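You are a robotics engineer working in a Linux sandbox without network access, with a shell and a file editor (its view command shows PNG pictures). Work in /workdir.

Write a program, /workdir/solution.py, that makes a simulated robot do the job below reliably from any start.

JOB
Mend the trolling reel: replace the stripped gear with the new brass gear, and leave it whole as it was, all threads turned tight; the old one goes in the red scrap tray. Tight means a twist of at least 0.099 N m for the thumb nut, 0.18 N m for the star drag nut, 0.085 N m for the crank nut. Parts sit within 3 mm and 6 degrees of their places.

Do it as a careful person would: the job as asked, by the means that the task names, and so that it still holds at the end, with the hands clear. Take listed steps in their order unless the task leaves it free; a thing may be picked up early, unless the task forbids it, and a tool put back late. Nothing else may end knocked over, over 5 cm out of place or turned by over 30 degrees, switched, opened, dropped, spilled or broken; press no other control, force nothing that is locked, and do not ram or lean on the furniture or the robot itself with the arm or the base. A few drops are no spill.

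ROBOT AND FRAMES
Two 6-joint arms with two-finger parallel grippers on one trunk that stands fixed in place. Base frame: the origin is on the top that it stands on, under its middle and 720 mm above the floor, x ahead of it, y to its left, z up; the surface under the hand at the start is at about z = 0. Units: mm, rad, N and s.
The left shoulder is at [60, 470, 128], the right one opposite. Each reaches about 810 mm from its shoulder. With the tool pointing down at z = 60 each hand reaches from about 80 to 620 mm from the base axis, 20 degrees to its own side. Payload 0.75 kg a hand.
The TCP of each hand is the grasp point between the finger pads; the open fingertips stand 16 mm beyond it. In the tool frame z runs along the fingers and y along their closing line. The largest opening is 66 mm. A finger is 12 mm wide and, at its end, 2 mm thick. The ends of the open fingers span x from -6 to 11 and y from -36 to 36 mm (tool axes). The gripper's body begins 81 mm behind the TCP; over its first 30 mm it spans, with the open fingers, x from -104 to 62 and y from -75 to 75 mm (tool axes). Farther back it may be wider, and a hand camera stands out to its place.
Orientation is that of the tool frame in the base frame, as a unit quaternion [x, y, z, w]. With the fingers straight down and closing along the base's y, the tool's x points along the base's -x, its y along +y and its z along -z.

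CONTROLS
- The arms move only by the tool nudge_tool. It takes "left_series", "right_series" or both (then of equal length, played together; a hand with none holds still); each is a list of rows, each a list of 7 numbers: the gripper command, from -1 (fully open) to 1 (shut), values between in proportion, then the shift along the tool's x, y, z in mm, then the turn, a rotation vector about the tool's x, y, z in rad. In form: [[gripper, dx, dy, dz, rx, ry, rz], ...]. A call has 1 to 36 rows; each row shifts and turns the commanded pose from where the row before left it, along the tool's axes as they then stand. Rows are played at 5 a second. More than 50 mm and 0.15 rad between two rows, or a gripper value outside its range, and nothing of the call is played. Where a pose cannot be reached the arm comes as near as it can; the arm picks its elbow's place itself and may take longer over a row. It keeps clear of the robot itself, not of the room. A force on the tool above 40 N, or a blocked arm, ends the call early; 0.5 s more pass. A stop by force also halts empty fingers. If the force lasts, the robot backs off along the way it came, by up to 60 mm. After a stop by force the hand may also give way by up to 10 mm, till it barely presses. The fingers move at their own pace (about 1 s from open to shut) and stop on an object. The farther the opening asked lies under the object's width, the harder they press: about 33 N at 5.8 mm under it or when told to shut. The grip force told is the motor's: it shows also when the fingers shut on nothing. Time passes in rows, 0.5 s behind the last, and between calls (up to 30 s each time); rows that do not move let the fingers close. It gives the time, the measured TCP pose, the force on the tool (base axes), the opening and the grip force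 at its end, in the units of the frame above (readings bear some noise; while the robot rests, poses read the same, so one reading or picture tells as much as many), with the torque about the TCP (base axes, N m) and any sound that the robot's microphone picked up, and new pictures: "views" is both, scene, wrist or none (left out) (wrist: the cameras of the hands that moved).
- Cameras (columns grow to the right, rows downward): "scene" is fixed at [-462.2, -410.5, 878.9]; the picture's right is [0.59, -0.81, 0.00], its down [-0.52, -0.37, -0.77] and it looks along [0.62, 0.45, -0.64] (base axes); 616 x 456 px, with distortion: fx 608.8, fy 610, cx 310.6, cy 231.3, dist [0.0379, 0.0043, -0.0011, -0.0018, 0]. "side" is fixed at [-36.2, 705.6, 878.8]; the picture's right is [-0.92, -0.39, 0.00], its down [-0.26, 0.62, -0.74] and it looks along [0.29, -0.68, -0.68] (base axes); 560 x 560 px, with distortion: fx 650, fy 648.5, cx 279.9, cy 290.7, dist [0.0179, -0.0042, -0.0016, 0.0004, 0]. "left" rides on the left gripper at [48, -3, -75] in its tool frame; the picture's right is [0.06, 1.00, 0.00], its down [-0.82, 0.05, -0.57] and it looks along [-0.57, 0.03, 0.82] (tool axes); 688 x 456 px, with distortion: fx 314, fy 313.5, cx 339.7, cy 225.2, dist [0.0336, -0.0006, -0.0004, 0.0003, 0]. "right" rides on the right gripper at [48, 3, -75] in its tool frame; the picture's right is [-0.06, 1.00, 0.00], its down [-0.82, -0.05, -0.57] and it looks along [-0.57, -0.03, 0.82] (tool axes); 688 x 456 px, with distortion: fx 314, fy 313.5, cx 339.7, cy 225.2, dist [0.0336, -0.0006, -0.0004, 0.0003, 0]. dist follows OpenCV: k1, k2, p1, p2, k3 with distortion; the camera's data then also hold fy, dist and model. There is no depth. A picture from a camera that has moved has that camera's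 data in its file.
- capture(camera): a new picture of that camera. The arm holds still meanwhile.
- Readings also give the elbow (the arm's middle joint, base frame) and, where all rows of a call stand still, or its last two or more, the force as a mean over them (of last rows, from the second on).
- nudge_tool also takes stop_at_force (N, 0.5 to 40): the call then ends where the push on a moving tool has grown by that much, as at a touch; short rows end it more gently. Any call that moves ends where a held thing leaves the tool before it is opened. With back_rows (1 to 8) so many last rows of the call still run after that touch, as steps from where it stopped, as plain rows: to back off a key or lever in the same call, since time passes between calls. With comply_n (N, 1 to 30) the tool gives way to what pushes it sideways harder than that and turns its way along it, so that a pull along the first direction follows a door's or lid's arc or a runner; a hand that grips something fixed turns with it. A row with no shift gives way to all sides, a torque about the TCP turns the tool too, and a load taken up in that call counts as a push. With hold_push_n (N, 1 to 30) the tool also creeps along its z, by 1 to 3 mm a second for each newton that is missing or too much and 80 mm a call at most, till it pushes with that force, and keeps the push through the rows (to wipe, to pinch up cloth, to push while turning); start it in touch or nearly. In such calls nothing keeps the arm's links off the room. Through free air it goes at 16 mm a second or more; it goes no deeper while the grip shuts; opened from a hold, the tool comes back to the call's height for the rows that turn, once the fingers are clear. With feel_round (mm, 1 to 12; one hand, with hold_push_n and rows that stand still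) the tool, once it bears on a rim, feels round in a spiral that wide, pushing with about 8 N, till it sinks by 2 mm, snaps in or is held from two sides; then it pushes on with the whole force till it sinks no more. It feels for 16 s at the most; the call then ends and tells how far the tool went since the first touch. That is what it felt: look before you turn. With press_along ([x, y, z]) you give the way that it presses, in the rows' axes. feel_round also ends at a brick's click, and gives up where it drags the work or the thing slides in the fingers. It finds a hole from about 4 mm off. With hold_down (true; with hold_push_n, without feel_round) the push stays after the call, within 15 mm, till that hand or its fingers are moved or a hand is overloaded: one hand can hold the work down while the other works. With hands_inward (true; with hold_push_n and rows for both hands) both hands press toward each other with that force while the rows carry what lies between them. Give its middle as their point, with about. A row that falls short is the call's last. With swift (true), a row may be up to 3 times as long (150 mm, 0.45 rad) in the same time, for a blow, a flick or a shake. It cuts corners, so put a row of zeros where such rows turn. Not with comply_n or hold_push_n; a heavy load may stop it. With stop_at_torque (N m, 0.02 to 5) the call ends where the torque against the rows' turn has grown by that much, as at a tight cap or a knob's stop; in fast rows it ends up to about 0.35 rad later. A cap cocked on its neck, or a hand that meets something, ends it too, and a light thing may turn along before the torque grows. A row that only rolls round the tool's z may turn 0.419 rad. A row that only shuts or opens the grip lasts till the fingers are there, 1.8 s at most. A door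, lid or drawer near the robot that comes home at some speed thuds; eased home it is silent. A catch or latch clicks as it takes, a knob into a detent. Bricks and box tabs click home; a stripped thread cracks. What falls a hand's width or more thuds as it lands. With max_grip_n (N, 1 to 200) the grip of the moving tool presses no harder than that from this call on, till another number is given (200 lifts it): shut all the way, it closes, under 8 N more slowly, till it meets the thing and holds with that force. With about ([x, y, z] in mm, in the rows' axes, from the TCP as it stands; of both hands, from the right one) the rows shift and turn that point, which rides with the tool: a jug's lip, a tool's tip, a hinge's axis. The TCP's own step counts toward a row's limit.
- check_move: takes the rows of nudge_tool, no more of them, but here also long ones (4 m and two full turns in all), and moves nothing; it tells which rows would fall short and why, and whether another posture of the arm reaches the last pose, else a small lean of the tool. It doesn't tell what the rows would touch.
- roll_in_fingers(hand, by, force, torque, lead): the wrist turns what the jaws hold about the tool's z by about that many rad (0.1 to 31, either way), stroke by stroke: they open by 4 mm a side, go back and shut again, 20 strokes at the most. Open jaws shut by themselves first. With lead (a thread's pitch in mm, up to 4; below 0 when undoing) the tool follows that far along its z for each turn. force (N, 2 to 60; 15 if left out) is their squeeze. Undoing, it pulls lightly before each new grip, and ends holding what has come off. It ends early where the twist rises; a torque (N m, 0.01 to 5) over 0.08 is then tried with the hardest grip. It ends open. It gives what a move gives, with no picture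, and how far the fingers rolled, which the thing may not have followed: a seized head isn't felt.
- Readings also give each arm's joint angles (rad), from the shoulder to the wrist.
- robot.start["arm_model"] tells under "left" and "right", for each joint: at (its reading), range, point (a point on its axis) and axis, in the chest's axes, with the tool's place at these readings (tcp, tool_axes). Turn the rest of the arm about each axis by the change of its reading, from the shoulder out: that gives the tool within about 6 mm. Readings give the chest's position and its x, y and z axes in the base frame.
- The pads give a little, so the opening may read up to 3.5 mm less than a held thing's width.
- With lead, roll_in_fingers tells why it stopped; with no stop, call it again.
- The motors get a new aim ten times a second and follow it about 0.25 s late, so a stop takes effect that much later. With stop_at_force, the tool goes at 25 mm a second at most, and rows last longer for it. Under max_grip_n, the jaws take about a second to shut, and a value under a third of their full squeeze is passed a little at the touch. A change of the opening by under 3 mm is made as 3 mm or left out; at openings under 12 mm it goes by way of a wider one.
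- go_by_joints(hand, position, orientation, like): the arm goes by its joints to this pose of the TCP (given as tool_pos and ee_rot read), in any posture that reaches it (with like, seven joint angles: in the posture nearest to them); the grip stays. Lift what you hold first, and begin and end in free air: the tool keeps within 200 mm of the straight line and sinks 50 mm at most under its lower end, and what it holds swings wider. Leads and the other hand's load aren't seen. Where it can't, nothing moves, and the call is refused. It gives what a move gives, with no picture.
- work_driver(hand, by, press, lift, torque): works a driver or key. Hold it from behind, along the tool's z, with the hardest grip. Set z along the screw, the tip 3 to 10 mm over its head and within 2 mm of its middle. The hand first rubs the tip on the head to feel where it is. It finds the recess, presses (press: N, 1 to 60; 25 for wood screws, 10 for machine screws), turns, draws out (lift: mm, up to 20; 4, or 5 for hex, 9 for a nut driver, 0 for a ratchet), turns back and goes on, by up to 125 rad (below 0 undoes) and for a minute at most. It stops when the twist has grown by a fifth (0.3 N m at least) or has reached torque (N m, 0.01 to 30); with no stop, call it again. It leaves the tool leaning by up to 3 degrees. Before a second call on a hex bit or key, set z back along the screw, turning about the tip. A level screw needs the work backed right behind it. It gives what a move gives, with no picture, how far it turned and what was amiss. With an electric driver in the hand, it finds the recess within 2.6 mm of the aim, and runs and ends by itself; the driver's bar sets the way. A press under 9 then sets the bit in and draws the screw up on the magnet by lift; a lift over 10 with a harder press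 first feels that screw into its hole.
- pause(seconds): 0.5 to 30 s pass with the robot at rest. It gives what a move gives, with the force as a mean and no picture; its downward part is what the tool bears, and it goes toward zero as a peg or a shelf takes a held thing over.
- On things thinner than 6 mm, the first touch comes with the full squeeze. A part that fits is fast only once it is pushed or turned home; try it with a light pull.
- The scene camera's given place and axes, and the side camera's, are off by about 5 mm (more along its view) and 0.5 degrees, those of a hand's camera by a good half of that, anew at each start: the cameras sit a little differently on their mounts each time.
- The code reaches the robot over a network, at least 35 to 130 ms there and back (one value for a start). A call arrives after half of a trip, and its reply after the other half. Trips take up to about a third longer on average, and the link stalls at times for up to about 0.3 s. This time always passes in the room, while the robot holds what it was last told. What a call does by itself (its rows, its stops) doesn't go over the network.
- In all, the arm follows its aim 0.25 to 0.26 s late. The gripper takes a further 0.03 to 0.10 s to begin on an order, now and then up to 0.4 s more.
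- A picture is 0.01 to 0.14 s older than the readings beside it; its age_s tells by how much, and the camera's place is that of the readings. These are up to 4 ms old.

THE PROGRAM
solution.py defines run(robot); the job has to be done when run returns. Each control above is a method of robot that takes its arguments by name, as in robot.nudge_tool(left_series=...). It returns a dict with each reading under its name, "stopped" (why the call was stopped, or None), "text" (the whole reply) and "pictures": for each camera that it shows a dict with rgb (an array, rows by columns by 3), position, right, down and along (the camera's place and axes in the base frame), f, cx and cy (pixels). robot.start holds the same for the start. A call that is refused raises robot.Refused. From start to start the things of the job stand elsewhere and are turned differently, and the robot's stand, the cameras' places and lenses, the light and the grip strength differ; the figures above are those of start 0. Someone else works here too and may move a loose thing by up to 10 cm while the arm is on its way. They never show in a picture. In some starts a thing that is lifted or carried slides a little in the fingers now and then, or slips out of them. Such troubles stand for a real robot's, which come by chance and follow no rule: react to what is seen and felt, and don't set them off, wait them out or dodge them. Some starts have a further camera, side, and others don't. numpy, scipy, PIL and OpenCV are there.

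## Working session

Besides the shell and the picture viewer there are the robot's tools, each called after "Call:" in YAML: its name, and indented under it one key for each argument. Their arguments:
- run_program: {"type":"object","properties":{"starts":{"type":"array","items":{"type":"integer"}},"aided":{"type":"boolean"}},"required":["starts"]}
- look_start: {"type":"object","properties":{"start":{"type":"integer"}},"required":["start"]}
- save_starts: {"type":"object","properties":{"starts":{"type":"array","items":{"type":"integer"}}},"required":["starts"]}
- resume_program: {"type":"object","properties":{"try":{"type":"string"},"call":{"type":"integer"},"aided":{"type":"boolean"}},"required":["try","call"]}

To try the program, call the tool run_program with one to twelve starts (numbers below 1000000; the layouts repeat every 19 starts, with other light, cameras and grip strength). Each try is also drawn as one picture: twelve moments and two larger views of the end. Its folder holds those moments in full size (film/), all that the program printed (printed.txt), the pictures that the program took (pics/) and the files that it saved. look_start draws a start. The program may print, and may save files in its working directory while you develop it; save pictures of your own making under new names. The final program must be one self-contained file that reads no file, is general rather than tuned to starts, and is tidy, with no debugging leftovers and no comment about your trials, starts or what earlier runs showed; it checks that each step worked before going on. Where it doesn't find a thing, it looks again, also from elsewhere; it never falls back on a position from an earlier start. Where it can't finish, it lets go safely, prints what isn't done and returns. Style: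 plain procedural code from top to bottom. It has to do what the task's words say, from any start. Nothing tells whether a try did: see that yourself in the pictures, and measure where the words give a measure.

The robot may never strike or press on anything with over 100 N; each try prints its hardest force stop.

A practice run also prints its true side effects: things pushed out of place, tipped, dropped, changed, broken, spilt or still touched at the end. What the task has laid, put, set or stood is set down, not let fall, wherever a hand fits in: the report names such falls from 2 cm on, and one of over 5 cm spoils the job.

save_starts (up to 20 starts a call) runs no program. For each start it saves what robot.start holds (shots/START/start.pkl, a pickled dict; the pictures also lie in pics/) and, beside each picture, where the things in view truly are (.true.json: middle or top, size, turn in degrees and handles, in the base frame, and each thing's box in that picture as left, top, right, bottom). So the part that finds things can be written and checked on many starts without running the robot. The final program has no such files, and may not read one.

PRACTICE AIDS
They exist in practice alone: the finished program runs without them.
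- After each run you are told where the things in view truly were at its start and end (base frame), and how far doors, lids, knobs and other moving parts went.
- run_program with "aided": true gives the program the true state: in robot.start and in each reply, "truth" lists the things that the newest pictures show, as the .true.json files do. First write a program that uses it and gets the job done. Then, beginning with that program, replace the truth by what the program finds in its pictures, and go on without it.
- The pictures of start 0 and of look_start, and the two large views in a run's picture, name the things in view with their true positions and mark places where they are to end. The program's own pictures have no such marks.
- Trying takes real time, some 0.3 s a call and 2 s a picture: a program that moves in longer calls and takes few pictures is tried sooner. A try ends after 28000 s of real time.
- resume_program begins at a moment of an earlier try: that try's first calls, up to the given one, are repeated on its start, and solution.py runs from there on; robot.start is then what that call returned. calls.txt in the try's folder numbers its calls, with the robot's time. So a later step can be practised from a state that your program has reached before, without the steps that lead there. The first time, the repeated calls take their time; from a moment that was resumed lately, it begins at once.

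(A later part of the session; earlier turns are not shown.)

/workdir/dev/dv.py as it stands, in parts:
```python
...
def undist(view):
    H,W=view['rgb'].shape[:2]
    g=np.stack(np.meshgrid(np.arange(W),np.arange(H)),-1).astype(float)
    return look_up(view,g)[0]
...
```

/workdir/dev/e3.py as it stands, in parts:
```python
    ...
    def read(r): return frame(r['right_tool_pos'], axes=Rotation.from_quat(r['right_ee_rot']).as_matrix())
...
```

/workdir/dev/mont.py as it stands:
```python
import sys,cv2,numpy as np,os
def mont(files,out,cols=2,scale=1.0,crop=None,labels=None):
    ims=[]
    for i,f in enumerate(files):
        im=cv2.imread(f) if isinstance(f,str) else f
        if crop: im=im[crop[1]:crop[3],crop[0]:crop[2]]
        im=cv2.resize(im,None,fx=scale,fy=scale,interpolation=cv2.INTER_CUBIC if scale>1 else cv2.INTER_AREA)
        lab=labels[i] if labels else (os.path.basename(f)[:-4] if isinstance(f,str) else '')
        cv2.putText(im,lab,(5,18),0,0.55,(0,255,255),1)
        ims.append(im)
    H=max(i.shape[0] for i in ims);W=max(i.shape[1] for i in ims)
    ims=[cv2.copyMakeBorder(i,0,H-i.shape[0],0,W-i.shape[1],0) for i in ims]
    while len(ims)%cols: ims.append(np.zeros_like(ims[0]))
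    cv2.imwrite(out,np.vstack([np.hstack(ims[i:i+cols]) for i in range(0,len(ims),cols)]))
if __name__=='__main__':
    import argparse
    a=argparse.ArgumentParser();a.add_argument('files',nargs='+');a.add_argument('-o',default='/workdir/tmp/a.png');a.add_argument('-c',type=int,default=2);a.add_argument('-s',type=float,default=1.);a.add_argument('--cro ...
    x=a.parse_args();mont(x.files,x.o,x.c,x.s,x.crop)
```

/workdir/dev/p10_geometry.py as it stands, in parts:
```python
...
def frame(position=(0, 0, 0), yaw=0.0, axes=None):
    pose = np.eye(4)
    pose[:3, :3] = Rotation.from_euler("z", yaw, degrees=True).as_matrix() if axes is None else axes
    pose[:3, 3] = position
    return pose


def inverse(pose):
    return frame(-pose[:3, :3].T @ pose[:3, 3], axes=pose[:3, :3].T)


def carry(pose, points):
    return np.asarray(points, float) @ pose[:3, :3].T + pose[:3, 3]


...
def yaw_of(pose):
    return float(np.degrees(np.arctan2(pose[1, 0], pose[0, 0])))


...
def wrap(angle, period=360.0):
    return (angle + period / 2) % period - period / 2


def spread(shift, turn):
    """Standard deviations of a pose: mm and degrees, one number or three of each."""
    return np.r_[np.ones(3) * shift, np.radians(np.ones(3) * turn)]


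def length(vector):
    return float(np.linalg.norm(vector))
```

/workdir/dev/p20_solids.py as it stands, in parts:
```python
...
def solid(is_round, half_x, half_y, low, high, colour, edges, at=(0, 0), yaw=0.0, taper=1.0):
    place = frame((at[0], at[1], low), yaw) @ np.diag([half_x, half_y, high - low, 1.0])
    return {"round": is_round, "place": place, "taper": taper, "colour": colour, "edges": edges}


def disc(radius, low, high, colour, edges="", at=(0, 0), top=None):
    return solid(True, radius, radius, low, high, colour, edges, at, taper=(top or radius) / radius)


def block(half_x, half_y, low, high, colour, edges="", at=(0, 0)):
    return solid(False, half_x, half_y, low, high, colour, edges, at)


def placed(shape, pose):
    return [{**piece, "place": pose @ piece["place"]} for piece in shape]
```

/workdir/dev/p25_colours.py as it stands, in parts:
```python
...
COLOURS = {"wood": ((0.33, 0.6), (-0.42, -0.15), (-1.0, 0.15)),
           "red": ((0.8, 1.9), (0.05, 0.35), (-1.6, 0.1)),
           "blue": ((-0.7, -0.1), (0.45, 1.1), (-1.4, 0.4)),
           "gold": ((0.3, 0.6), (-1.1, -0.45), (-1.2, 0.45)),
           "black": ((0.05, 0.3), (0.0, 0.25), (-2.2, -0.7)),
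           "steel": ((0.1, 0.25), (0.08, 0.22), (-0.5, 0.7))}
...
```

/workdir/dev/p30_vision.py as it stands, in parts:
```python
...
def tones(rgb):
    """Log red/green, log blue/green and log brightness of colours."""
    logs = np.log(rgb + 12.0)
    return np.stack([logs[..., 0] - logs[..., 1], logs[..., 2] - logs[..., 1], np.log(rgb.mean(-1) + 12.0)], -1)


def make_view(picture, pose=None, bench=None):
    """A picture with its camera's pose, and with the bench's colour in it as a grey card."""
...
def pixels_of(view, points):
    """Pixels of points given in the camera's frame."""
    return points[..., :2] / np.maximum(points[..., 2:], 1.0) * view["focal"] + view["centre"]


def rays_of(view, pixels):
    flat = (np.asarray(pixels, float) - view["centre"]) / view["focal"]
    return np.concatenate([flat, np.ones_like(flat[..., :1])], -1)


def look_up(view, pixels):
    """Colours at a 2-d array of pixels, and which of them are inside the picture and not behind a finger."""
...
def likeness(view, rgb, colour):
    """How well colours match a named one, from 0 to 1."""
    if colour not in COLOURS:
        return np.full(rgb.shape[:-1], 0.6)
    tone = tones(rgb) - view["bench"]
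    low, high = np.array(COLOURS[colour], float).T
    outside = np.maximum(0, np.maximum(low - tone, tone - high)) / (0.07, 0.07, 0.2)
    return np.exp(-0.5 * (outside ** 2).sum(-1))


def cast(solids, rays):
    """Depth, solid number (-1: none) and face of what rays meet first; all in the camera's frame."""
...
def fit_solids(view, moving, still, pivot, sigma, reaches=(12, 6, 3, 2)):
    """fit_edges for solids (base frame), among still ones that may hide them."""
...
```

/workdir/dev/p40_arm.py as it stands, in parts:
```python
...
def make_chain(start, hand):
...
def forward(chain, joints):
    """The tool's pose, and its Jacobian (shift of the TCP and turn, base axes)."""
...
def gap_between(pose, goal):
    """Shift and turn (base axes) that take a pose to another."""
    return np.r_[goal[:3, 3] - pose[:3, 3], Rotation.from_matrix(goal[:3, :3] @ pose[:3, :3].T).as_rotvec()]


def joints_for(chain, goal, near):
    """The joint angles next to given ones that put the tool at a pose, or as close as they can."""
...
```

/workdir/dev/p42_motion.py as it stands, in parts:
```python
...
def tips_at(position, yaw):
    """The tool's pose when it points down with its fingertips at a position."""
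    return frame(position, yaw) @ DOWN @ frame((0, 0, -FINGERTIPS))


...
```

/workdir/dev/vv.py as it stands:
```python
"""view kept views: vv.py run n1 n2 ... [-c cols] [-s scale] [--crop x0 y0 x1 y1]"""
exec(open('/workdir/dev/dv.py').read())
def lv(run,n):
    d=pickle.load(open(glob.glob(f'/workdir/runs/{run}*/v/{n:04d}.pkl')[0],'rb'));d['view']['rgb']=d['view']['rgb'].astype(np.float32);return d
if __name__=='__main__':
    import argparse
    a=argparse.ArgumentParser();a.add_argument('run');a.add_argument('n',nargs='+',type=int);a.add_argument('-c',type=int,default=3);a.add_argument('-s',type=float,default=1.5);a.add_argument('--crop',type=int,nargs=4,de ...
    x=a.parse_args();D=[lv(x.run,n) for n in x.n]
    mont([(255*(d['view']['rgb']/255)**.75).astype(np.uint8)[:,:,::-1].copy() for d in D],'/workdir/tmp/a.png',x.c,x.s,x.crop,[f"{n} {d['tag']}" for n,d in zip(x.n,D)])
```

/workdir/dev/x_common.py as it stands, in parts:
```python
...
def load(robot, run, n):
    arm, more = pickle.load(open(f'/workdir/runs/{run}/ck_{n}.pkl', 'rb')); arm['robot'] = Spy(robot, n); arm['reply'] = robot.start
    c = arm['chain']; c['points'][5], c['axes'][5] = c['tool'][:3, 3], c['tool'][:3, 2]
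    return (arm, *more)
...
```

View /workdir/tmp/a.png

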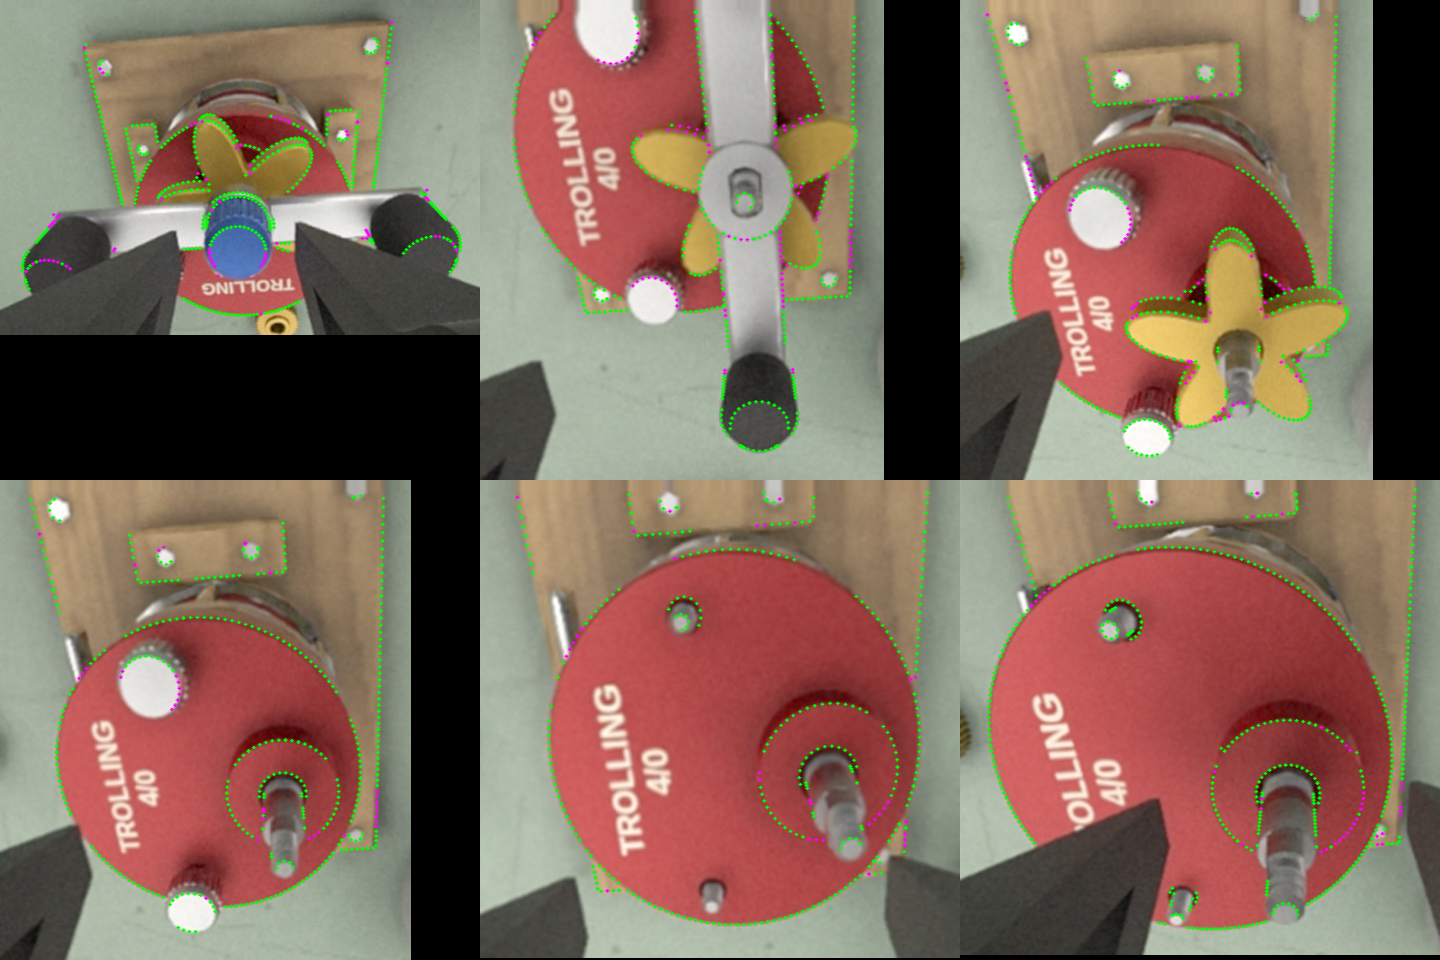

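```bash
cd /workdir && mkdir -p dev/old && cp dev/p[0-9]*.py dev/x_*.py dev/old/ && cat > dev/p27_shapes.py <<'EOF'
def gear_shape(colour):
    return [disc(15.1, 0, 11.6, colour, "tbs"), disc(8.5, 11.6, 16, colour, "t"), disc(5.5, 16, 16.05, "hole", "t")]


# The reel's frame is on the bench under the shaft, with x toward the reel's middle. A part's is at its foot.
SIDES = (-1, 1)
REEL = [block(59.7, 74.1, 0, 12.5, "wood", "tb", (20, 0)),
        *[block(24.9, 7.4, 12.5, 30.6, "wood", "tb", (20, 50 * y)) for y in SIDES],
        *[disc(3.1, 12.5, 16.7, "shiny", "tb", (20 + 50 * x, 64.6 * y)) for x in SIDES for y in SIDES],
        *[disc(2.4, 30.6, 33.8, "shiny", "tb", (20 + 14 * x, 50 * y)) for x in SIDES for y in SIDES],
        disc(41.9, 12.5, 84, "shiny", "t", (20, 0)), disc(4.5, 84, 96, "pin", "", (20, 0)),
        block(3, 36, 45, 60, "shiny", "", (73, 0)), block(6, 11, 45, 60, "shiny", "", (66, 0)),
        disc(4.9, 84, 137, "pin", "s"), block(3, 4.4, 137, 144, "pin"), disc(2.8, 144, 153, "pin", "s"),
        disc(2.8, 153, 154, "pin", "ts", top=1.7),
        *[disc(2.3, 84, 112.4, "pin", "s", (28, 31 * y)) for y in SIDES],
        *[disc(2.3, 112.4, 113, "pin", "t", (28, 31 * y), 1.35) for y in SIDES]]
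COVER = [disc(41.7, 18, 20, "red", "t", (20, 0)), disc(41.7, 0, 18, "shiny", "", (20, 0)),
         disc(14.65, 20, 32, "red", "tb"), disc(6.15, 32, 32.05, "hole", "t"),
         *[disc(3.35, 20, 20.05, "hole", "t", (28, 31 * y)) for y in SIDES]]
THUMB_NUT = [disc(7.8, 0, 16.8, "shiny"), disc(7.8, 16.8, 18.2, "shiny", top=6.7), disc(6.7, 18.2, 18.3, "steel", "t")]
STAR = [*[solid(True, 12.7, 6.1, 6.4, 14, "gold", "tb", carry(frame(yaw=72 * k), (-14, 0, 0)), 72 * k) for k in range(5)],
        disc(9, 0, 6.4, "gold"), disc(5.5, 14, 14.05, "hole", "t")]
CRANK = [disc(10, 0, 7.9, "shiny"), disc(10, 7.9, 8, "steel", "t"), block(7, 51.7, 2, 6, "steel", "t"),
         *[disc(8.7, 6, 29, "black", "s", (0, 43.9 * y)) for y in SIDES],
         *[disc(8.7, 29, 33, "black", "tbs", (0, 43.9 * y), 6.4) for y in SIDES]]
CRANK_NUT = [disc(8.85, 0, 13, "blue", "bs"), disc(8.85, 13, 15, "blue", "ts", top=7.15)]
TRAY = [block(50, 37, 0, 4, "red"), *[block(2.5, 42, 0, 26, "red", "t", (52.5 * x, 0)) for x in SIDES],
        *[block(50, 2.5, 0, 26, "red", "t", (0, 39.5 * y)) for y in SIDES]]
LEAFLET = [block(6.7, 210, 0, 26.5 * (k + 0.5), "paper", "", (13.4 * (k + 0.5), 0)) for k in range(10)]
POST = [disc(46, 0, 50, "shiny"), disc(32, 50, 400, "shiny", "", (-8, 0))]


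EOF
cat > dev/p32_search.py <<'EOF'
def pixel_grid(low, high, step):
    return np.stack(np.meshgrid(np.arange(low[0], high[0], step), np.arange(low[1], high[1], step)), -1).astype(float)


def rim_points(shape):
    """Points along the top rims of a shape's solids, some 8 mm apart."""
    points = []
    for piece in shape:
        angles = np.linspace(0, 2 * np.pi, 8 * int(1 + length(piece["place"][:2, :2]) / 10), endpoint=False)
        ring = np.c_[np.cos(angles), np.sin(angles)]
        ring = ring if piece["round"] else ring / np.abs(ring).max(1, keepdims=True)
        points.append(carry(piece["place"], np.c_[ring, np.ones(len(ring))]))
    return np.vstack(points)


def templates(shape, step):
    """A shape from straight above, as a template for each colour and height: plus inside, minus just outside."""
    radius = step * np.ceil(np.hypot(*rim_points(shape)[:, :2].T).max() / step + 4)
    grid = pixel_grid((-radius, -radius), (radius + step / 2,) * 2, step)
    rays = np.dstack([grid / 1e4, np.full(grid.shape[:2], -1.0)]).reshape(-1, 3)
    which = cast(placed(shape, frame((0, 0, -1e4))), rays)[1].reshape(grid.shape[:2])
    names = np.array([piece["colour"] for piece in shape] + ["around"])[which]
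    heights = np.array([round(piece["place"][2, 2:].sum()) for piece in shape] + [0])[which]
    layers = {}
    for name, height in set(zip(names.ravel(), heights.ravel())):
        if name in COLOURS:
            inside = ((names == name) & (heights == height)).astype(np.float32)
            ring = cv2.dilate(inside, np.ones((7, 7))) * (names != name)
            weight = (names == name).sum() ** -0.5
            layers[name, height] = (inside - 0.7 * ring * min(1.0, inside.sum() / (ring.sum() + 1))) * weight
    area = sum(layer.clip(0).sum() for layer in layers.values())
    return {key: (layer / area).astype(np.float32) for key, layer in layers.items()}, radius


def locate(views, shape, middle, reach, yaws, step, count=1):
    """The poses within reach of a point, at its height, where a shape's colours match the views best:
    a list of (match from 0 to 1, pose)."""
    low, maps, scores = np.array(middle[:2]) - reach, {}, []
    for yaw in yaws:
        layers, radius = templates(placed(shape, frame(yaw=yaw)), step)
        grid = pixel_grid(low - radius, low + 2 * np.array(reach) + radius + step / 2, step)
        for name, height in set(layers) - {key[:2] for key in maps if key[2] == radius}:
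            spots = np.dstack([grid, np.full(grid.shape[:2], middle[2] + height)])
            looks = [look_up(view, pixels_of(view, carry(inverse(view["pose"]), spots))) for view in views]
            found = [likeness(view, rgb, name) * seen for view, (rgb, seen) in zip(views, looks)]
            seen = sum(seen * 1.0 for _, seen in looks)
            maps[name, height, radius] = np.where(seen, (sum(found) / seen.clip(1) + np.max(found, 0)) / 2, 0.1)
        scores.append(sum(cv2.matchTemplate(maps[*key, radius].astype(np.float32), layer, cv2.TM_CCORR)
                          for key, layer in layers.items()))
    scores, best = np.array(scores), []
    for _ in range(count):
        turn, row, column = np.unravel_index(np.argmax(scores), scores.shape)
        best.append((float(scores.max()), frame((*(low + step * np.array([column, row])), middle[2]), yaws[turn])))
        near = int(radius / step)
        scores[:, max(0, row - near):row + near, max(0, column - near):column + near] = -1
    return best


EOF
python3 --version; cat > dev/t_loc.py <<'EOF'
exec(open('/workdir/dev/dv.py').read())
def truth(s):
    T={}
    for f in glob.glob(f'/workdir/shots/{s}/pics/*.true.json'):
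        for t in json.load(open(f))['things']: T[t['name']]=t
    return T
def start(s): return pickle.load(open(f'/workdir/shots/{s}/start.pkl','rb'))
WHOLE=REEL+placed(COVER,frame((0,0,84)))+placed(STAR,frame((0,0,116),90))+placed(CRANK,frame((0,0,137)))+placed(CRANK_NUT,frame((0,0,145)))+placed(THUMB_NUT,frame((28,31,104)))+placed(THUMB_NUT,frame((28,-31,104)))
def scene(s):
    T=truth(s);l=T['reel leaflet'];t=T['red scrap tray'];c=T['reel side cover']['centre']
    return dict(reel=(WHOLE,frame((c[0]-20,c[1],0))),leaflet=(LEAFLET,frame((*l['centre'][:2],0),l['yaw']+90)@frame((-96.5,0,0))),tray=(TRAY,frame((*t.get('top',t.get('centre'))[:2],0),t['yaw'])),gear=(gear_shape('gold'),frame((*T['new brass gear']['centre'][:2],0))))
if __name__=='__main__':
    import collections
    acc=collections.defaultdict(list)
    for s in range(19):
        st=start(s);sc=scene(s)
        for cam in('scene','side'):
            v=make_view(st['pictures'][cam])
            for name,(shape,pose) in sc.items():
                S=placed(shape,inverse(v['pose'])@pose)
                if name!='leaflet':
                    f=fit_solids(v,placed(shape,pose),[],pose,spread((10,10,.1),(.1,.1,3)),(12,6,3,2)); S=placed(shape,inverse(v['pose'])@f['motion']@pose)
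                    if f['share']<.5: continue
                g=pixel_grid((0,0),v['rgb'].shape[1::-1],1)
                w=cast(S,rays_of(v,g.reshape(-1,2)))[1].reshape(g.shape[:2]);names=np.array([p['colour'] for p in S]+['x'])[w]
                t=tones(look_up(v,g)[0])-v['bench']
                for c in set(names.ravel())-{'x','shiny','pin','hole'}:
                    m=cv2.erode((names==c).astype(np.uint8),np.ones((3,3)))>0
                    if m.sum()>5: acc[name,c].append(np.percentile(t[m],(25,50,75),axis=0))
    for k,a in acc.items():
        a=np.array(a);print(k,len(a),'q25 lo',np.percentile(a[:,0],10,axis=0),'med lo',np.percentile(a[:,1],5,axis=0),'med',np.median(a[:,1],0),'med hi',np.percentile(a[:,1],95,axis=0),'q75 hi',np.percentile(a[:,2],90,axis=0))
EOF
time python3 dev/t_loc.py
```

```text
Python 3.13.15
('reel', np.str_('steel')) 38 q25 lo [ 0.09  0.08 -0.4 ] med lo [ 0.1   0.09 -0.23] med [0.11 0.12 0.33] med hi [0.12 0.14 0.56] q75 hi [0.14 0.16 0.58]
('reel', np.str_('gold')) 38 q25 lo [ 0.31 -0.79 -0.69] med lo [ 0.32 -0.73 -0.53] med [ 0.35 -0.64 -0.4 ] med hi [ 0.38 -0.58 -0.26] q75 hi [ 0.4  -0.52 -0.07]
('reel', np.str_('red')) 38 q25 lo [ 0.81  0.04 -1.18] med lo [ 0.96  0.09 -0.89] med [ 1.03  0.11 -0.57] med hi [ 1.25  0.12 -0.31] q75 hi [ 1.35  0.14 -0.26]
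('reel', np.str_('wood')) 38 q25 lo [ 0.28 -0.23 -0.72] med lo [ 0.29 -0.21 -0.53] med [ 0.31 -0.19 -0.42] med hi [ 0.34 -0.17 -0.32] q75 hi [ 0.35 -0.15 -0.19]
('reel', np.str_('blue')) 38 q25 lo [-0.4   0.58 -0.97] med lo [-0.36  0.6  -0.86] med [-0.29  0.66 -0.54] med hi [-0.23  0.72 -0.12] q75 hi [-0.19  0.74  0.01]
('reel', np.str_('black')) 38 q25 lo [ 0.08  0.06 -1.59] med lo [ 0.1   0.09 -1.48] med [ 0.12  0.1  -1.26] med hi [ 0.14  0.12 -1.11] q75 hi [ 0.17  0.13 -0.85]
('leaflet', np.str_('paper')) 38 q25 lo [ 0.11  0.02 -0.68] med lo [ 0.13  0.04 -0.4 ] med [0.14 0.05 0.12] med hi [0.16 0.06 0.29] q75 hi [0.18 0.08 0.33]
('tray', np.str_('red')) 17 q25 lo [ 0.73 -0.04 -1.  ] med lo [ 0.87  0.02 -0.68] med [ 0.98  0.05 -0.44] med hi [ 1.15  0.06 -0.38] q75 hi [ 1.2   0.07 -0.23]
('gear', np.str_('gold')) 34 q25 lo [ 0.28 -0.73 -0.99] med lo [ 0.29 -0.59 -0.6 ] med [ 0.32 -0.52 -0.07] med hi [ 0.36 -0.47  0.12] q75 hi [ 0.39 -0.38  0.18]
real	0m13.116s
user	0m24.687s
sys	0m0.512s
```

```bash
cd /workdir && cat > dev/t_col.py <<'EOF'
exec(open('/workdir/dev/t_loc.py').read().rsplit("if __name__",1)[0])
exec(open('/workdir/dev/vv.py').read().rsplit("if __name__",1)[0])
import collections
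acc=collections.defaultdict(list)
R=frame((105,-110,0))
def tones_of(v,shape,pose,tag):
    f=fit_solids(v,placed(shape,pose),[],pose,spread((5,5,2),(.5,.5,5)),(12,6,3,2)); S=placed(shape,inverse(v['pose'])@f['motion']@pose)
    if f['share']<.4: print(tag,'no fit',f['share']);return
    g=pixel_grid((0,0),v['rgb'].shape[1::-1],1.5)
    w=cast(S,rays_of(v,g.reshape(-1,2)))[1].reshape(g.shape[:2]);names=np.array([p['colour'] for p in S]+['x'])[w]
    rgb,seen=look_up(v,g);t=tones(rgb)-v['bench']
    for c in set(names.ravel())-{'x','shiny','pin'}:
        m=cv2.erode(((names==c)&seen).astype(np.uint8),np.ones((3,3)))>0
        if m.sum()>5: acc[tag,str(c)].append(np.percentile(t[m],(10,50,90),axis=0))
for r,n in(('008',6),('008',20),('008',32),('008',34)): tones_of(lv(r,n)['view'],WHOLE,R,'reel')
for n in (513,522,524,536): tones_of(lv('019',n)['view'],gear_shape('brown'),R@frame((0,0,84)),'old') if n<530 else 0
for ns,shape,pose,tag in (((577,580,583),gear_shape('gold'),frame((247,-92,0)),'gear'),((587,590,593),CRANK,frame((230,-230,0)),'crank'),((597,600,603),COVER,frame((189,-342,0)),'cover'),((607,610,613),STAR,frame((140,-240,0),69),'star'),((617,620,623),THUMB_NUT,frame((91,-290,0)),'thumb'),((627,630,633),CRANK_NUT,frame((40,-200,0)),'nut')):
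    for n in ns: tones_of(lv('019',n)['view'],shape,pose,tag)
for k,a in acc.items():
    a=np.array(a);print(k,len(a),'q10 lo',a[:,0].min(0),'med',np.median(a[:,1],0),'q90 hi',a[:,2].max(0))
EOF
python3 dev/t_col.py
```

```text
('reel', 'gold') 4 q10 lo [ 0.32 -0.86 -0.73] med [ 0.35 -0.74 -0.45] q90 hi [ 0.39 -0.62 -0.03]
('reel', 'steel') 4 q10 lo [ 0.07  0.05 -0.55] med [0.1  0.11 0.26] q90 hi [0.17 0.24 0.52]
('reel', 'black') 4 q10 lo [ 0.08  0.05 -1.58] med [ 0.12  0.1  -1.11] q90 hi [ 0.16  0.13 -0.58]
('reel', 'wood') 4 q10 lo [ 0.29 -0.23 -0.58] med [ 0.32 -0.2  -0.34] q90 hi [ 0.33 -0.16 -0.14]
('reel', 'red') 4 q10 lo [ 0.52  0.03 -1.18] med [ 1.1   0.12 -0.46] q90 hi [ 1.43  0.16 -0.02]
('reel', 'blue') 4 q10 lo [-0.48  0.54 -0.92] med [-0.35  0.7  -0.34] q90 hi [-0.1   0.75 -0.14]
('old', 'hole') 3 q10 lo [ 0.03 -0.03 -0.93] med [ 0.08  0.03 -0.67] q90 hi [ 0.12  0.1  -0.02]
('old', 'brown') 3 q10 lo [ 0.09 -0.2  -1.22] med [ 0.26 -0.13 -0.94] q90 hi [ 0.3   0.04 -0.47]
('gear', 'hole') 3 q10 lo [ 0.03 -0.62 -1.78] med [ 0.15 -0.32 -1.16] q90 hi [ 0.26  0.03 -0.99]
('gear', 'gold') 3 q10 lo [ 0.24 -0.66 -0.89] med [ 0.33 -0.58 -0.24] q90 hi [ 0.39 -0.43  0.1 ]
('crank', 'black') 3 q10 lo [ 0.07  0.03 -1.58] med [ 0.11  0.09 -1.  ] q90 hi [ 0.15  0.12 -0.83]
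('crank', 'steel') 3 q10 lo [ 0.08  0.04 -0.24] med [0.1  0.11 0.14] q90 hi [0.12 0.12 0.3 ]
('cover', 'hole') 3 q10 lo [ 0.13 -0.05 -2.43] med [ 0.57  0.06 -1.77] q90 hi [ 1.1   0.15 -1.19]
('cover', 'red') 3 q10 lo [ 1.06  0.1  -0.88] med [ 1.13  0.13 -0.4 ] q90 hi [ 1.24  0.16 -0.24]
('star', 'hole') 3 q10 lo [ 0.07 -0.73 -2.19] med [ 0.26 -0.44 -1.38] q90 hi [ 0.33 -0.   -0.84]
('star', 'gold') 3 q10 lo [ 0.31 -0.75 -0.43] med [ 0.32 -0.71  0.  ] q90 hi [ 0.35 -0.64  0.11]
('thumb', 'steel') 3 q10 lo [0.09 0.1  0.16] med [0.1  0.11 0.27] q90 hi [0.11 0.12 0.43]
('nut', 'blue') 3 q10 lo [-0.42  0.44 -0.86] med [-0.36  0.7  -0.27] q90 hi [-0.21  0.72 -0.15]
```

```bash
cd /workdir && cat > dev/p25_colours.py <<'EOF'
# Ranges of log red/green, log blue/green and log brightness, each against the bench.
COLOURS = {"wood": ((0.27, 0.37), (-0.26, -0.14), (-0.8, -0.05)),
           "brown": ((0.21, 0.33), (-0.24, -0.08), (-1.4, -0.5)),
           "red": ((0.7, 1.7), (0.0, 0.22), (-1.5, 0.05)),
           "blue": ((-0.55, -0.15), (0.45, 0.9), (-1.2, 0.2)),
           "gold": ((0.26, 0.43), (-0.95, -0.42), (-1.1, 0.35)),
           "black": ((0.06, 0.18), (0.03, 0.16), (-2.2, -0.75)),
           "steel": ((0.08, 0.16), (0.08, 0.17), (-0.7, 0.7)),
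           "paper": ((0.12, 0.19), (0.02, 0.08), (-0.35, 0.45)),
           "bench": ((-0.03, 0.03), (-0.03, 0.03), (-0.9, 0.4))}
VIVID = ("wood", "brown", "red", "blue", "gold", "black")


EOF
sed -i 's|/ (0.07, 0.07, 0.2)|/ (0.05, 0.05, 0.2)|' dev/p30_vision.py
cat > dev/t_loc2.py <<'EOF'
exec(open('/workdir/dev/t_loc.py').read().rsplit("if __name__",1)[0])
for s in map(int,sys.argv[1:]):
    st=start(s);sc=scene(s);V=[make_view(st['pictures'][c]) for c in('scene','side') if c in st['pictures']];out=f'{s:2d}'
    for views in (V,V[:1]):
      for name,mid,reach,yaws,step in(('reel',(150,0,0),(200,350),np.arange(-180,180,15),4),('leaflet',(350,-50,0),(250,350),np.arange(-40,41,5),8),('tray',(150,0,0),(200,400),np.arange(0,180,15),4),('gear',(150,0,0),(200,400),[0],2.5)):
        t=time.time();b=locate(views,sc[name][0],mid,reach,yaws,step,2);d=b[0][1][:2,3]-sc[name][1][:2,3]
        out+=f" {name[:4]} {b[0][0]:.2f}/{b[1][0]:.2f} ({d[0]:.0f},{d[1]:.0f},{wrap(yaw_of(b[0][1])-yaw_of(sc[name][1]),180 if name=='tray' else 360):.0f})"
      out+='\n  '
    print(out.rstrip())
EOF
time python3 dev/t_loc2.py $(seq 0 18)
```

```text
 0 reel 0.46/0.14 (1,0,0) leaf 0.54/0.51 (253,38,12) tray 0.53/0.38 (29,-23,-35) gear 0.53/0.42 (0,-4,0)
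   reel 0.47/0.14 (9,0,0) leaf 0.55/0.35 (77,-18,12) tray 0.61/0.35 (41,-3,-35) gear 0.56/0.45 (-50,22,0)
 1 reel 0.38/0.13 (1,-4,0) leaf 0.47/0.39 (68,24,11) tray 0.70/0.43 (-1,9,-4) gear 0.46/0.43 (-123,11,0)
   reel 0.50/0.14 (-7,4,0) leaf 0.50/0.38 (4,80,-14) tray 0.77/0.37 (-5,5,-4) gear 0.50/0.43 (-133,-14,0)
 2 reel 0.50/0.14 (9,4,0) leaf 0.51/0.36 (95,-9,17) tray 0.77/0.38 (16,4,-8) gear 0.79/0.54 (9,3,0)
   reel 0.52/0.14 (9,4,0) leaf 0.52/0.26 (119,71,-3) tray 0.80/0.33 (16,8,-8) gear 0.82/0.53 (6,3,0)
 3 reel 0.49/0.14 (-3,0,0) leaf 0.54/0.44 (37,34,2) tray 0.79/0.31 (2,1,-4) gear 0.67/0.45 (-4,-0,0)
   reel 0.45/0.15 (1,0,0) leaf 0.52/0.32 (45,98,-13) tray 0.71/0.40 (10,5,-4) gear 0.77/0.56 (-1,-3,0)
 4 reel 0.40/0.13 (1,4,0) leaf 0.47/0.44 (126,-57,-6) tray 0.74/0.33 (5,4,1) gear 0.58/0.39 (-8,-12,0)
   reel 0.51/0.17 (-7,-12,0) leaf 0.42/0.34 (-10,223,-51) tray 0.78/0.47 (-7,-12,1) gear 0.83/0.45 (-8,-12,0)
 5 reel 0.39/0.14 (-3,-6,0) leaf 0.57/0.44 (46,121,-4) tray 0.73/0.39 (3,-5,9) gear 0.59/0.40 (-3,-2,0)
   reel 0.36/0.13 (1,-6,0) leaf 0.59/0.55 (30,329,-34) tray 0.66/0.51 (11,47,9) gear 0.69/0.54 (2,-2,0)
 6 reel 0.51/0.15 (1,0,0) leaf 0.54/0.44 (50,-78,4) tray 0.76/0.34 (0,-6,-6) gear 0.63/0.42 (0,-2,0)
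   reel 0.46/0.15 (-3,-4,0) leaf 0.53/0.39 (74,2,14) tray 0.73/0.45 (0,-6,-6) gear 0.76/0.56 (-2,-4,0)
 7 reel 0.56/0.13 (5,0,0) leaf 0.56/0.43 (48,85,-10) tray 0.76/0.29 (7,3,-6) gear 0.76/0.43 (6,0,0)
   reel 0.59/0.14 (5,4,0) leaf 0.52/0.27 (48,109,-15) tray 0.81/0.36 (7,11,-6) gear 0.88/0.43 (6,0,0)
 8 reel 0.50/0.14 (5,-8,0) leaf 0.48/0.43 (120,-32,-8) tray 0.75/0.31 (6,-5,-4) gear 0.63/0.40 (8,-10,0)
   reel 0.52/0.13 (9,-8,0) leaf 0.42/0.37 (40,304,-58) tray 0.60/0.46 (14,-1,-4) gear 0.85/0.51 (8,-10,0)
 9 reel 0.42/0.17 (-3,0,0) leaf 0.50/0.43 (6,97,-23) tray 0.45/0.37 (-1,10,0) gear 0.64/0.50 (-6,-2,0)
   reel 0.52/0.18 (-7,-4,0) leaf 0.50/0.26 (6,89,-23) tray 0.33/0.30 (131,-186,-75) gear 0.84/0.62 (-6,-2,0)
10 reel 0.50/0.16 (1,-4,0) leaf 0.62/0.42 (49,-3,-12) tray 0.79/0.46 (-4,3,-3) gear 0.55/0.42 (2,-6,0)
   reel 0.42/0.14 (-7,8,0) leaf 0.52/0.44 (-15,85,-22) tray 0.86/0.42 (-4,3,-3) gear 0.67/0.56 (-6,6,0)
11 reel 0.44/0.14 (-3,4,0) leaf 0.55/0.46 (55,42,0) tray 0.72/0.38 (6,-2,3) gear 0.61/0.40 (-8,4,0)
   reel 0.45/0.14 (5,-4,0) leaf 0.54/0.44 (271,26,15) tray 0.83/0.51 (6,-6,3) gear 0.66/0.54 (10,-3,0)
12 reel 0.34/0.14 (5,-8,0) leaf 0.49/0.42 (243,4,-7) tray 0.75/0.45 (6,-10,-1) gear 0.54/0.43 (6,-6,0)
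   reel 0.37/0.15 (-23,-24,0) leaf 0.49/0.44 (235,-84,-12) tray 0.68/0.58 (2,-18,-16) gear 0.67/0.57 (-16,-14,0)
13 reel 0.54/0.17 (5,0,0) leaf 0.55/0.48 (56,-2,8) tray 0.62/0.36 (14,-9,-13) gear 0.77/0.38 (6,-2,0)
   reel 0.49/0.15 (5,0,0) leaf 0.55/0.36 (80,-10,18) tray 0.55/0.31 (46,7,32) gear 0.75/0.48 (6,1,0)
14 reel 0.45/0.15 (13,4,0) leaf 0.50/0.43 (-15,-20,8) tray 0.80/0.31 (10,8,0) gear 0.57/0.42 (9,2,0)
   reel 0.49/0.15 (9,0,0) leaf 0.45/0.38 (-39,4,-7) tray 0.75/0.33 (10,4,0) gear 0.80/0.57 (6,0,0)
15 reel 0.52/0.16 (-3,0,0) leaf 0.55/0.54 (50,-9,9) tray 0.55/0.36 (15,-17,-40) gear 0.73/0.44 (0,2,0)
   reel 0.51/0.16 (-3,0,0) leaf 0.59/0.32 (58,-17,14) tray 0.56/0.31 (15,-5,5) gear 0.81/0.54 (0,2,0)
16 reel 0.50/0.15 (1,4,0) leaf 0.55/0.37 (44,79,-11) tray 0.74/0.31 (5,1,0) gear 0.69/0.45 (-0,3,0)
   reel 0.52/0.18 (-3,0,0) leaf 0.54/0.36 (68,95,-1) tray 0.80/0.33 (5,17,0) gear 0.81/0.52 (-3,3,0)
17 reel 0.51/0.14 (1,0,0) leaf 0.50/0.35 (67,-4,-18) tray 0.74/0.30 (7,-2,-5) gear 0.64/0.45 (-1,-0,0)
   reel 0.47/0.15 (1,0,0) leaf 0.52/0.35 (3,20,-8) tray 0.84/0.34 (3,2,-5) gear 0.76/0.55 (2,2,0)
18 reel 0.45/0.16 (1,-4,0) leaf 0.54/0.35 (118,7,17) tray 0.77/0.35 (0,0,2) gear 0.58/0.47 (-0,-6,0)
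   reel 0.44/0.18 (1,-4,0) leaf 0.55/0.33 (110,47,2) tray 0.72/0.41 (4,-4,2) gear 0.78/0.58 (-0,-6,0)
real	0m20.136s
user	0m20.218s
sys	0m0.104s
```

```bash
cd /workdir && cat > dev/t3.py <<'EOF'
exec(open('/workdir/dev/t_loc.py').read().rsplit("if __name__",1)[0])
ims=[]
for s in (0,9,12):
    st=start(s);sc=scene(s)
    for c in('scene','side'):
        v=make_view(st['pictures'][c]);im=undist(v).astype(np.uint8)[:,:,::-1].copy()
        for p in pixels_of(v,carry(inverse(v['pose'])@sc['leaflet'][1],[(x,y,z) for x,z in((0,0),(134,265),(193,0),(67,132)) for y in np.linspace(-210,210,15)])): cv2.circle(im,tuple(np.round(p).astype(int)),2,(0,0,255),-1)
        ims.append(im[:456,:560] if c=='side' else im[:,56:])
cv2.imwrite('/workdir/tmp/a.png',np.vstack([np.hstack(ims[0::2]),np.hstack(ims[1::2])]))
EOF
python3 dev/t3.py
```

```text
(no output)
```

View /workdir/tmp/a.png

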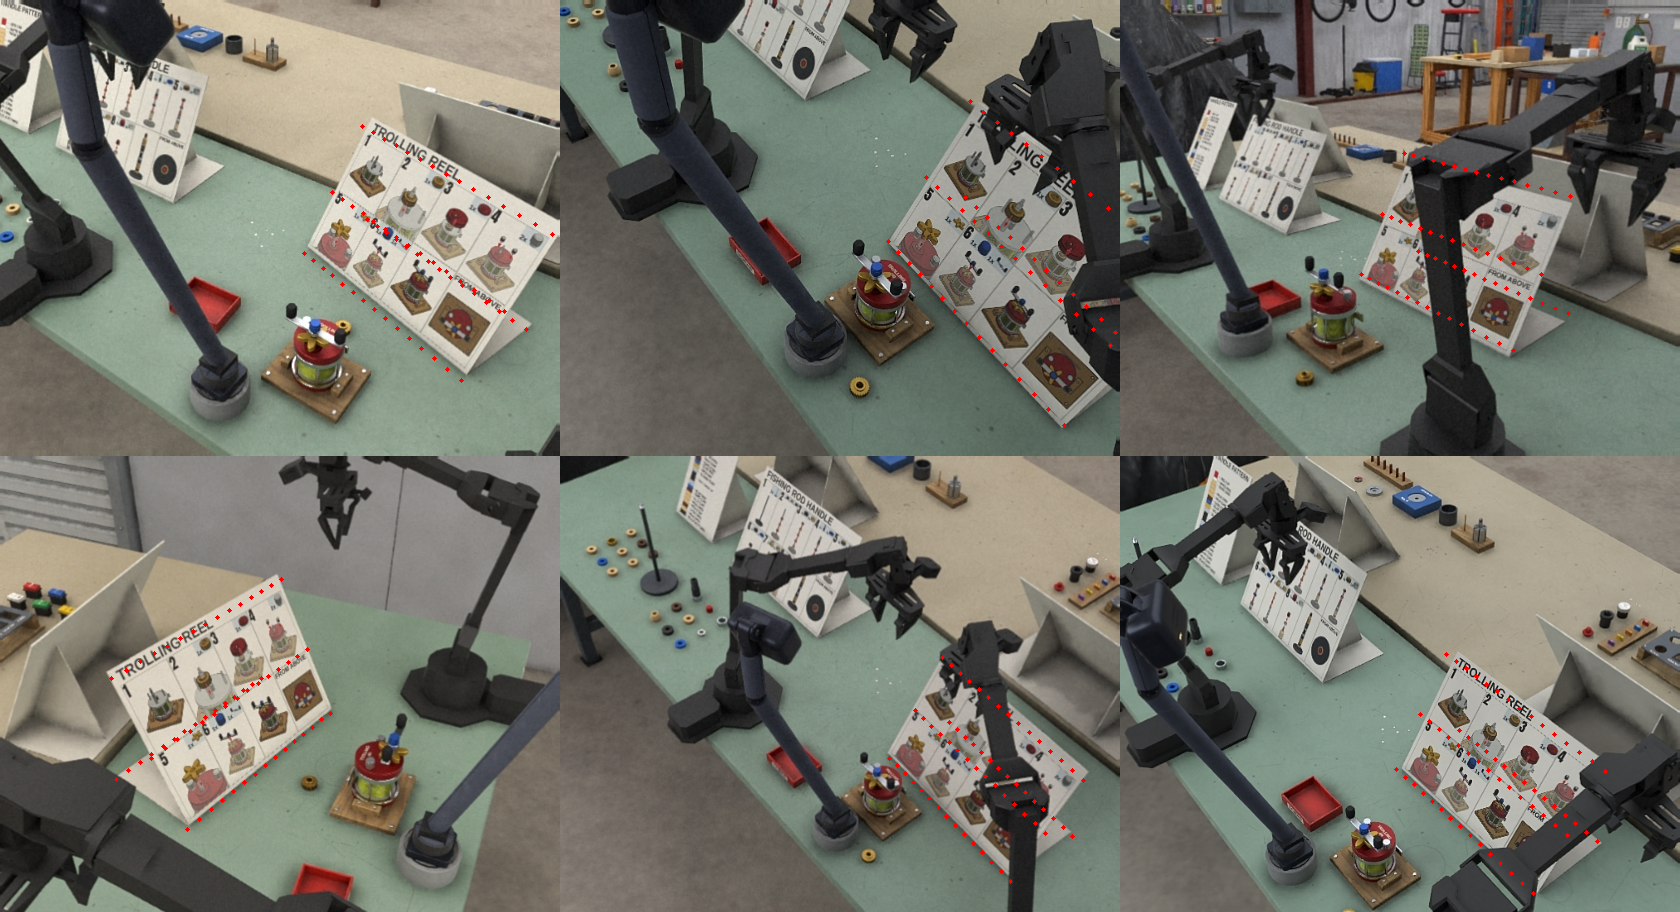

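```bash
cd /workdir && cat > dev/t3.py <<'EOF'
exec(open('/workdir/dev/t_loc.py').read().rsplit("if __name__",1)[0])
FOOT=LEAFLET[:2]+[block(23,230,-1,0,'bench','',(3,0))]
out=''
for s in range(19):
    st=start(s);sc=scene(s);V=[make_view(st['pictures'][c]) for c in('scene','side')]
    for views in (V,V[:1]):
        b=locate(views,FOOT,(330,-100,0),(200,250),np.arange(-40,41,2.5),5,1);d=carry(inverse(sc['leaflet'][1]),b[0][1][:3,3])
        out+=f" {s} {b[0][0]:.2f} ({d[0]:.0f},{d[1]:.0f},{wrap(yaw_of(b[0][1])-yaw_of(sc['leaflet'][1])):.0f})"
    out+='\n' if s%3==2 else ' |'
print(out)
EOF
time python3 dev/t3.py
```

```text
 0 0.39 (2,19,-3) 0 0.41 (8,0,-0) | 1 0.33 (-8,18,-2) 1 0.38 (-9,103,-2) | 2 0.41 (8,6,-0) 2 0.42 (8,6,-0)
 3 0.37 (-13,14,-3) 3 0.32 (-2,123,-0) | 4 0.32 (-3,-14,4) 4 0.30 (32,218,-51) | 5 0.40 (-13,5,-2) 5 0.50 (89,328,-34)
 6 0.40 (-8,15,-1) 6 0.40 (-9,-11,2) | 7 0.40 (1,9,-2) 7 0.43 (6,14,0) | 8 0.35 (-1,-6,-0) 8 0.31 (-7,185,-58)
 9 0.42 (-5,17,-3) 9 0.44 (-9,-3,-0) | 10 0.42 (0,-38,0) 10 0.43 (-9,2,0) | 11 0.38 (-11,6,0) 11 0.42 (5,-1,0)
 12 0.31 (-27,-19,0) 12 0.32 (-37,-18,0) | 13 0.41 (3,-1,0) 13 0.43 (3,-1,0) | 14 0.42 (8,4,0) 14 0.42 (8,4,0)
 15 0.41 (-5,0,2) 15 0.41 (-5,0,2) | 16 0.40 (-4,2,-1) 16 0.43 (-4,2,2) | 17 0.39 (-2,-4,2) 17 0.43 (-1,1,-0)
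 18 0.36 (-3,-12,-0) 18 0.41 (2,-62,2) |
real	0m10.219s
user	0m10.358s
sys	0m0.056s
```

```bash
cd /workdir && cat > dev/t3.py <<'EOF'
exec(open('/workdir/dev/t_loc.py').read().rsplit("if __name__",1)[0])
st=start(0)
for h in('right','left'):
    c=make_chain(st,h);print(c['points'],c['axes'],c['range'],c['at'],c['tool'][:3,3])
print([ (s,np.round(start(s)['left_tool_pos']),np.round(start(s)['right_tool_pos']),start(s)['chest position']) for s in (4,8,9,10,17)])
c=make_chain(st,'right')
for z in (4,60,110,150,175,195,230):
    q=c['at'].copy()
    for r in range(300,700,5):
        g=tips_at((60+r*.3,-470+r*np.sqrt(.91),z),70);q=joints_for(c,g,q)
        if length(gap_between(forward(c,q)[0],g)[:3])>.5 or (q<c['range'][:,0]).any() or (q>c['range'][:,1]).any(): print(z,r,q);break
    q=c['at'].copy()
    for r in range(300,0,-5):
        g=tips_at((60+r*.3,-470+r*np.sqrt(.91),z),70);q=joints_for(c,g,q)
        if length(gap_between(forward(c,q)[0],g)[:3])>.5 or (q<c['range'][:,0]).any() or (q>c['range'][:,1]).any(): print('   min',r,q);break
EOF
python3 dev/t3.py
```

```text
[[  60.  -470.1   80.1]
 [  60.  -470.1  128.1]
 [  50.3 -470.5  433.8]
 [ 241.3 -463.1  492.7]
 [ 336.8 -459.5  522.1]
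 [ 335.3 -460.2  322.4]] [[ 0.    0.    1.  ]
 [-0.04  1.    0.  ]
 [-0.04  1.    0.  ]
 [ 0.96  0.04  0.29]
 [-0.04  1.   -0.  ]
 [-0.01 -0.   -1.  ]] [[-3.05  3.05]
 [-1.82  1.22]
 [ 0.03  3.11]
 [-3.05  3.05]
 [-1.83  2.2 ]
 [-3.05  3.05]] [ 0.04 -0.23  1.5  -0.    1.88  0.04] [ 335.3 -460.2  322.4]
[[ 60.  469.9  80.1]
 [ 60.  469.9 128.1]
 [ 17.  470.  431. ]
 [206.7 469.7 494.4]
 [301.6 469.6 526.1]
 [300.4 470.  326.4]] [[ 0.    0.   -1.  ]
 [ 0.    1.    0.  ]
 [ 0.    1.    0.  ]
 [-0.95  0.   -0.32]
 [ 0.    1.    0.  ]
 [ 0.01 -0.    1.  ]] [[-3.05  3.05]
 [-1.82  1.22]
 [ 0.03  3.11]
 [-3.05  3.05]
 [-1.83  2.2 ]
 [-3.05  3.05]] [ 0.   -0.34  1.58 -0.    1.9  -0.  ] [300.4 470.  326.4]
[(4, array([278.,  85., 320.]), array([ 301., -186.,  320.]), [0.0, -0.1, 128.0]), (8, array([264., 121., 320.]), array([ 270., -107.,  320.]), [-0.1, -0.0, 127.9]), (9, array([301., 187., 321.]), array([278., -86., 320.]), [-0.1, -0.0, 128.1]), (10, array([270., 107., 321.]), array([ 260., -129.,  321.]), [0.1, -0.0, 128.0]), (17, array([282.,  71., 322.]), array([ 256., -138.,  321.]), [0.2, -0.0, 127.8])]
4 600 [ 1.27  1.23  0.17 -0.    1.73  0.04]
60 590 [ 1.27  1.15  0.15 -0.    1.84  0.04]
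110 575 [ 1.27  1.09  0.1  -0.    1.95  0.04]
150 560 [ 1.27  1.12 -0.1   0.    2.12  0.04]
175 550 [ 1.27  0.96  0.14 -0.    2.04  0.04]
195 540 [1.27 0.92 0.14 0.   2.08 0.04]
230 520 [1.27 0.85 0.14 0.   2.15 0.04]
```

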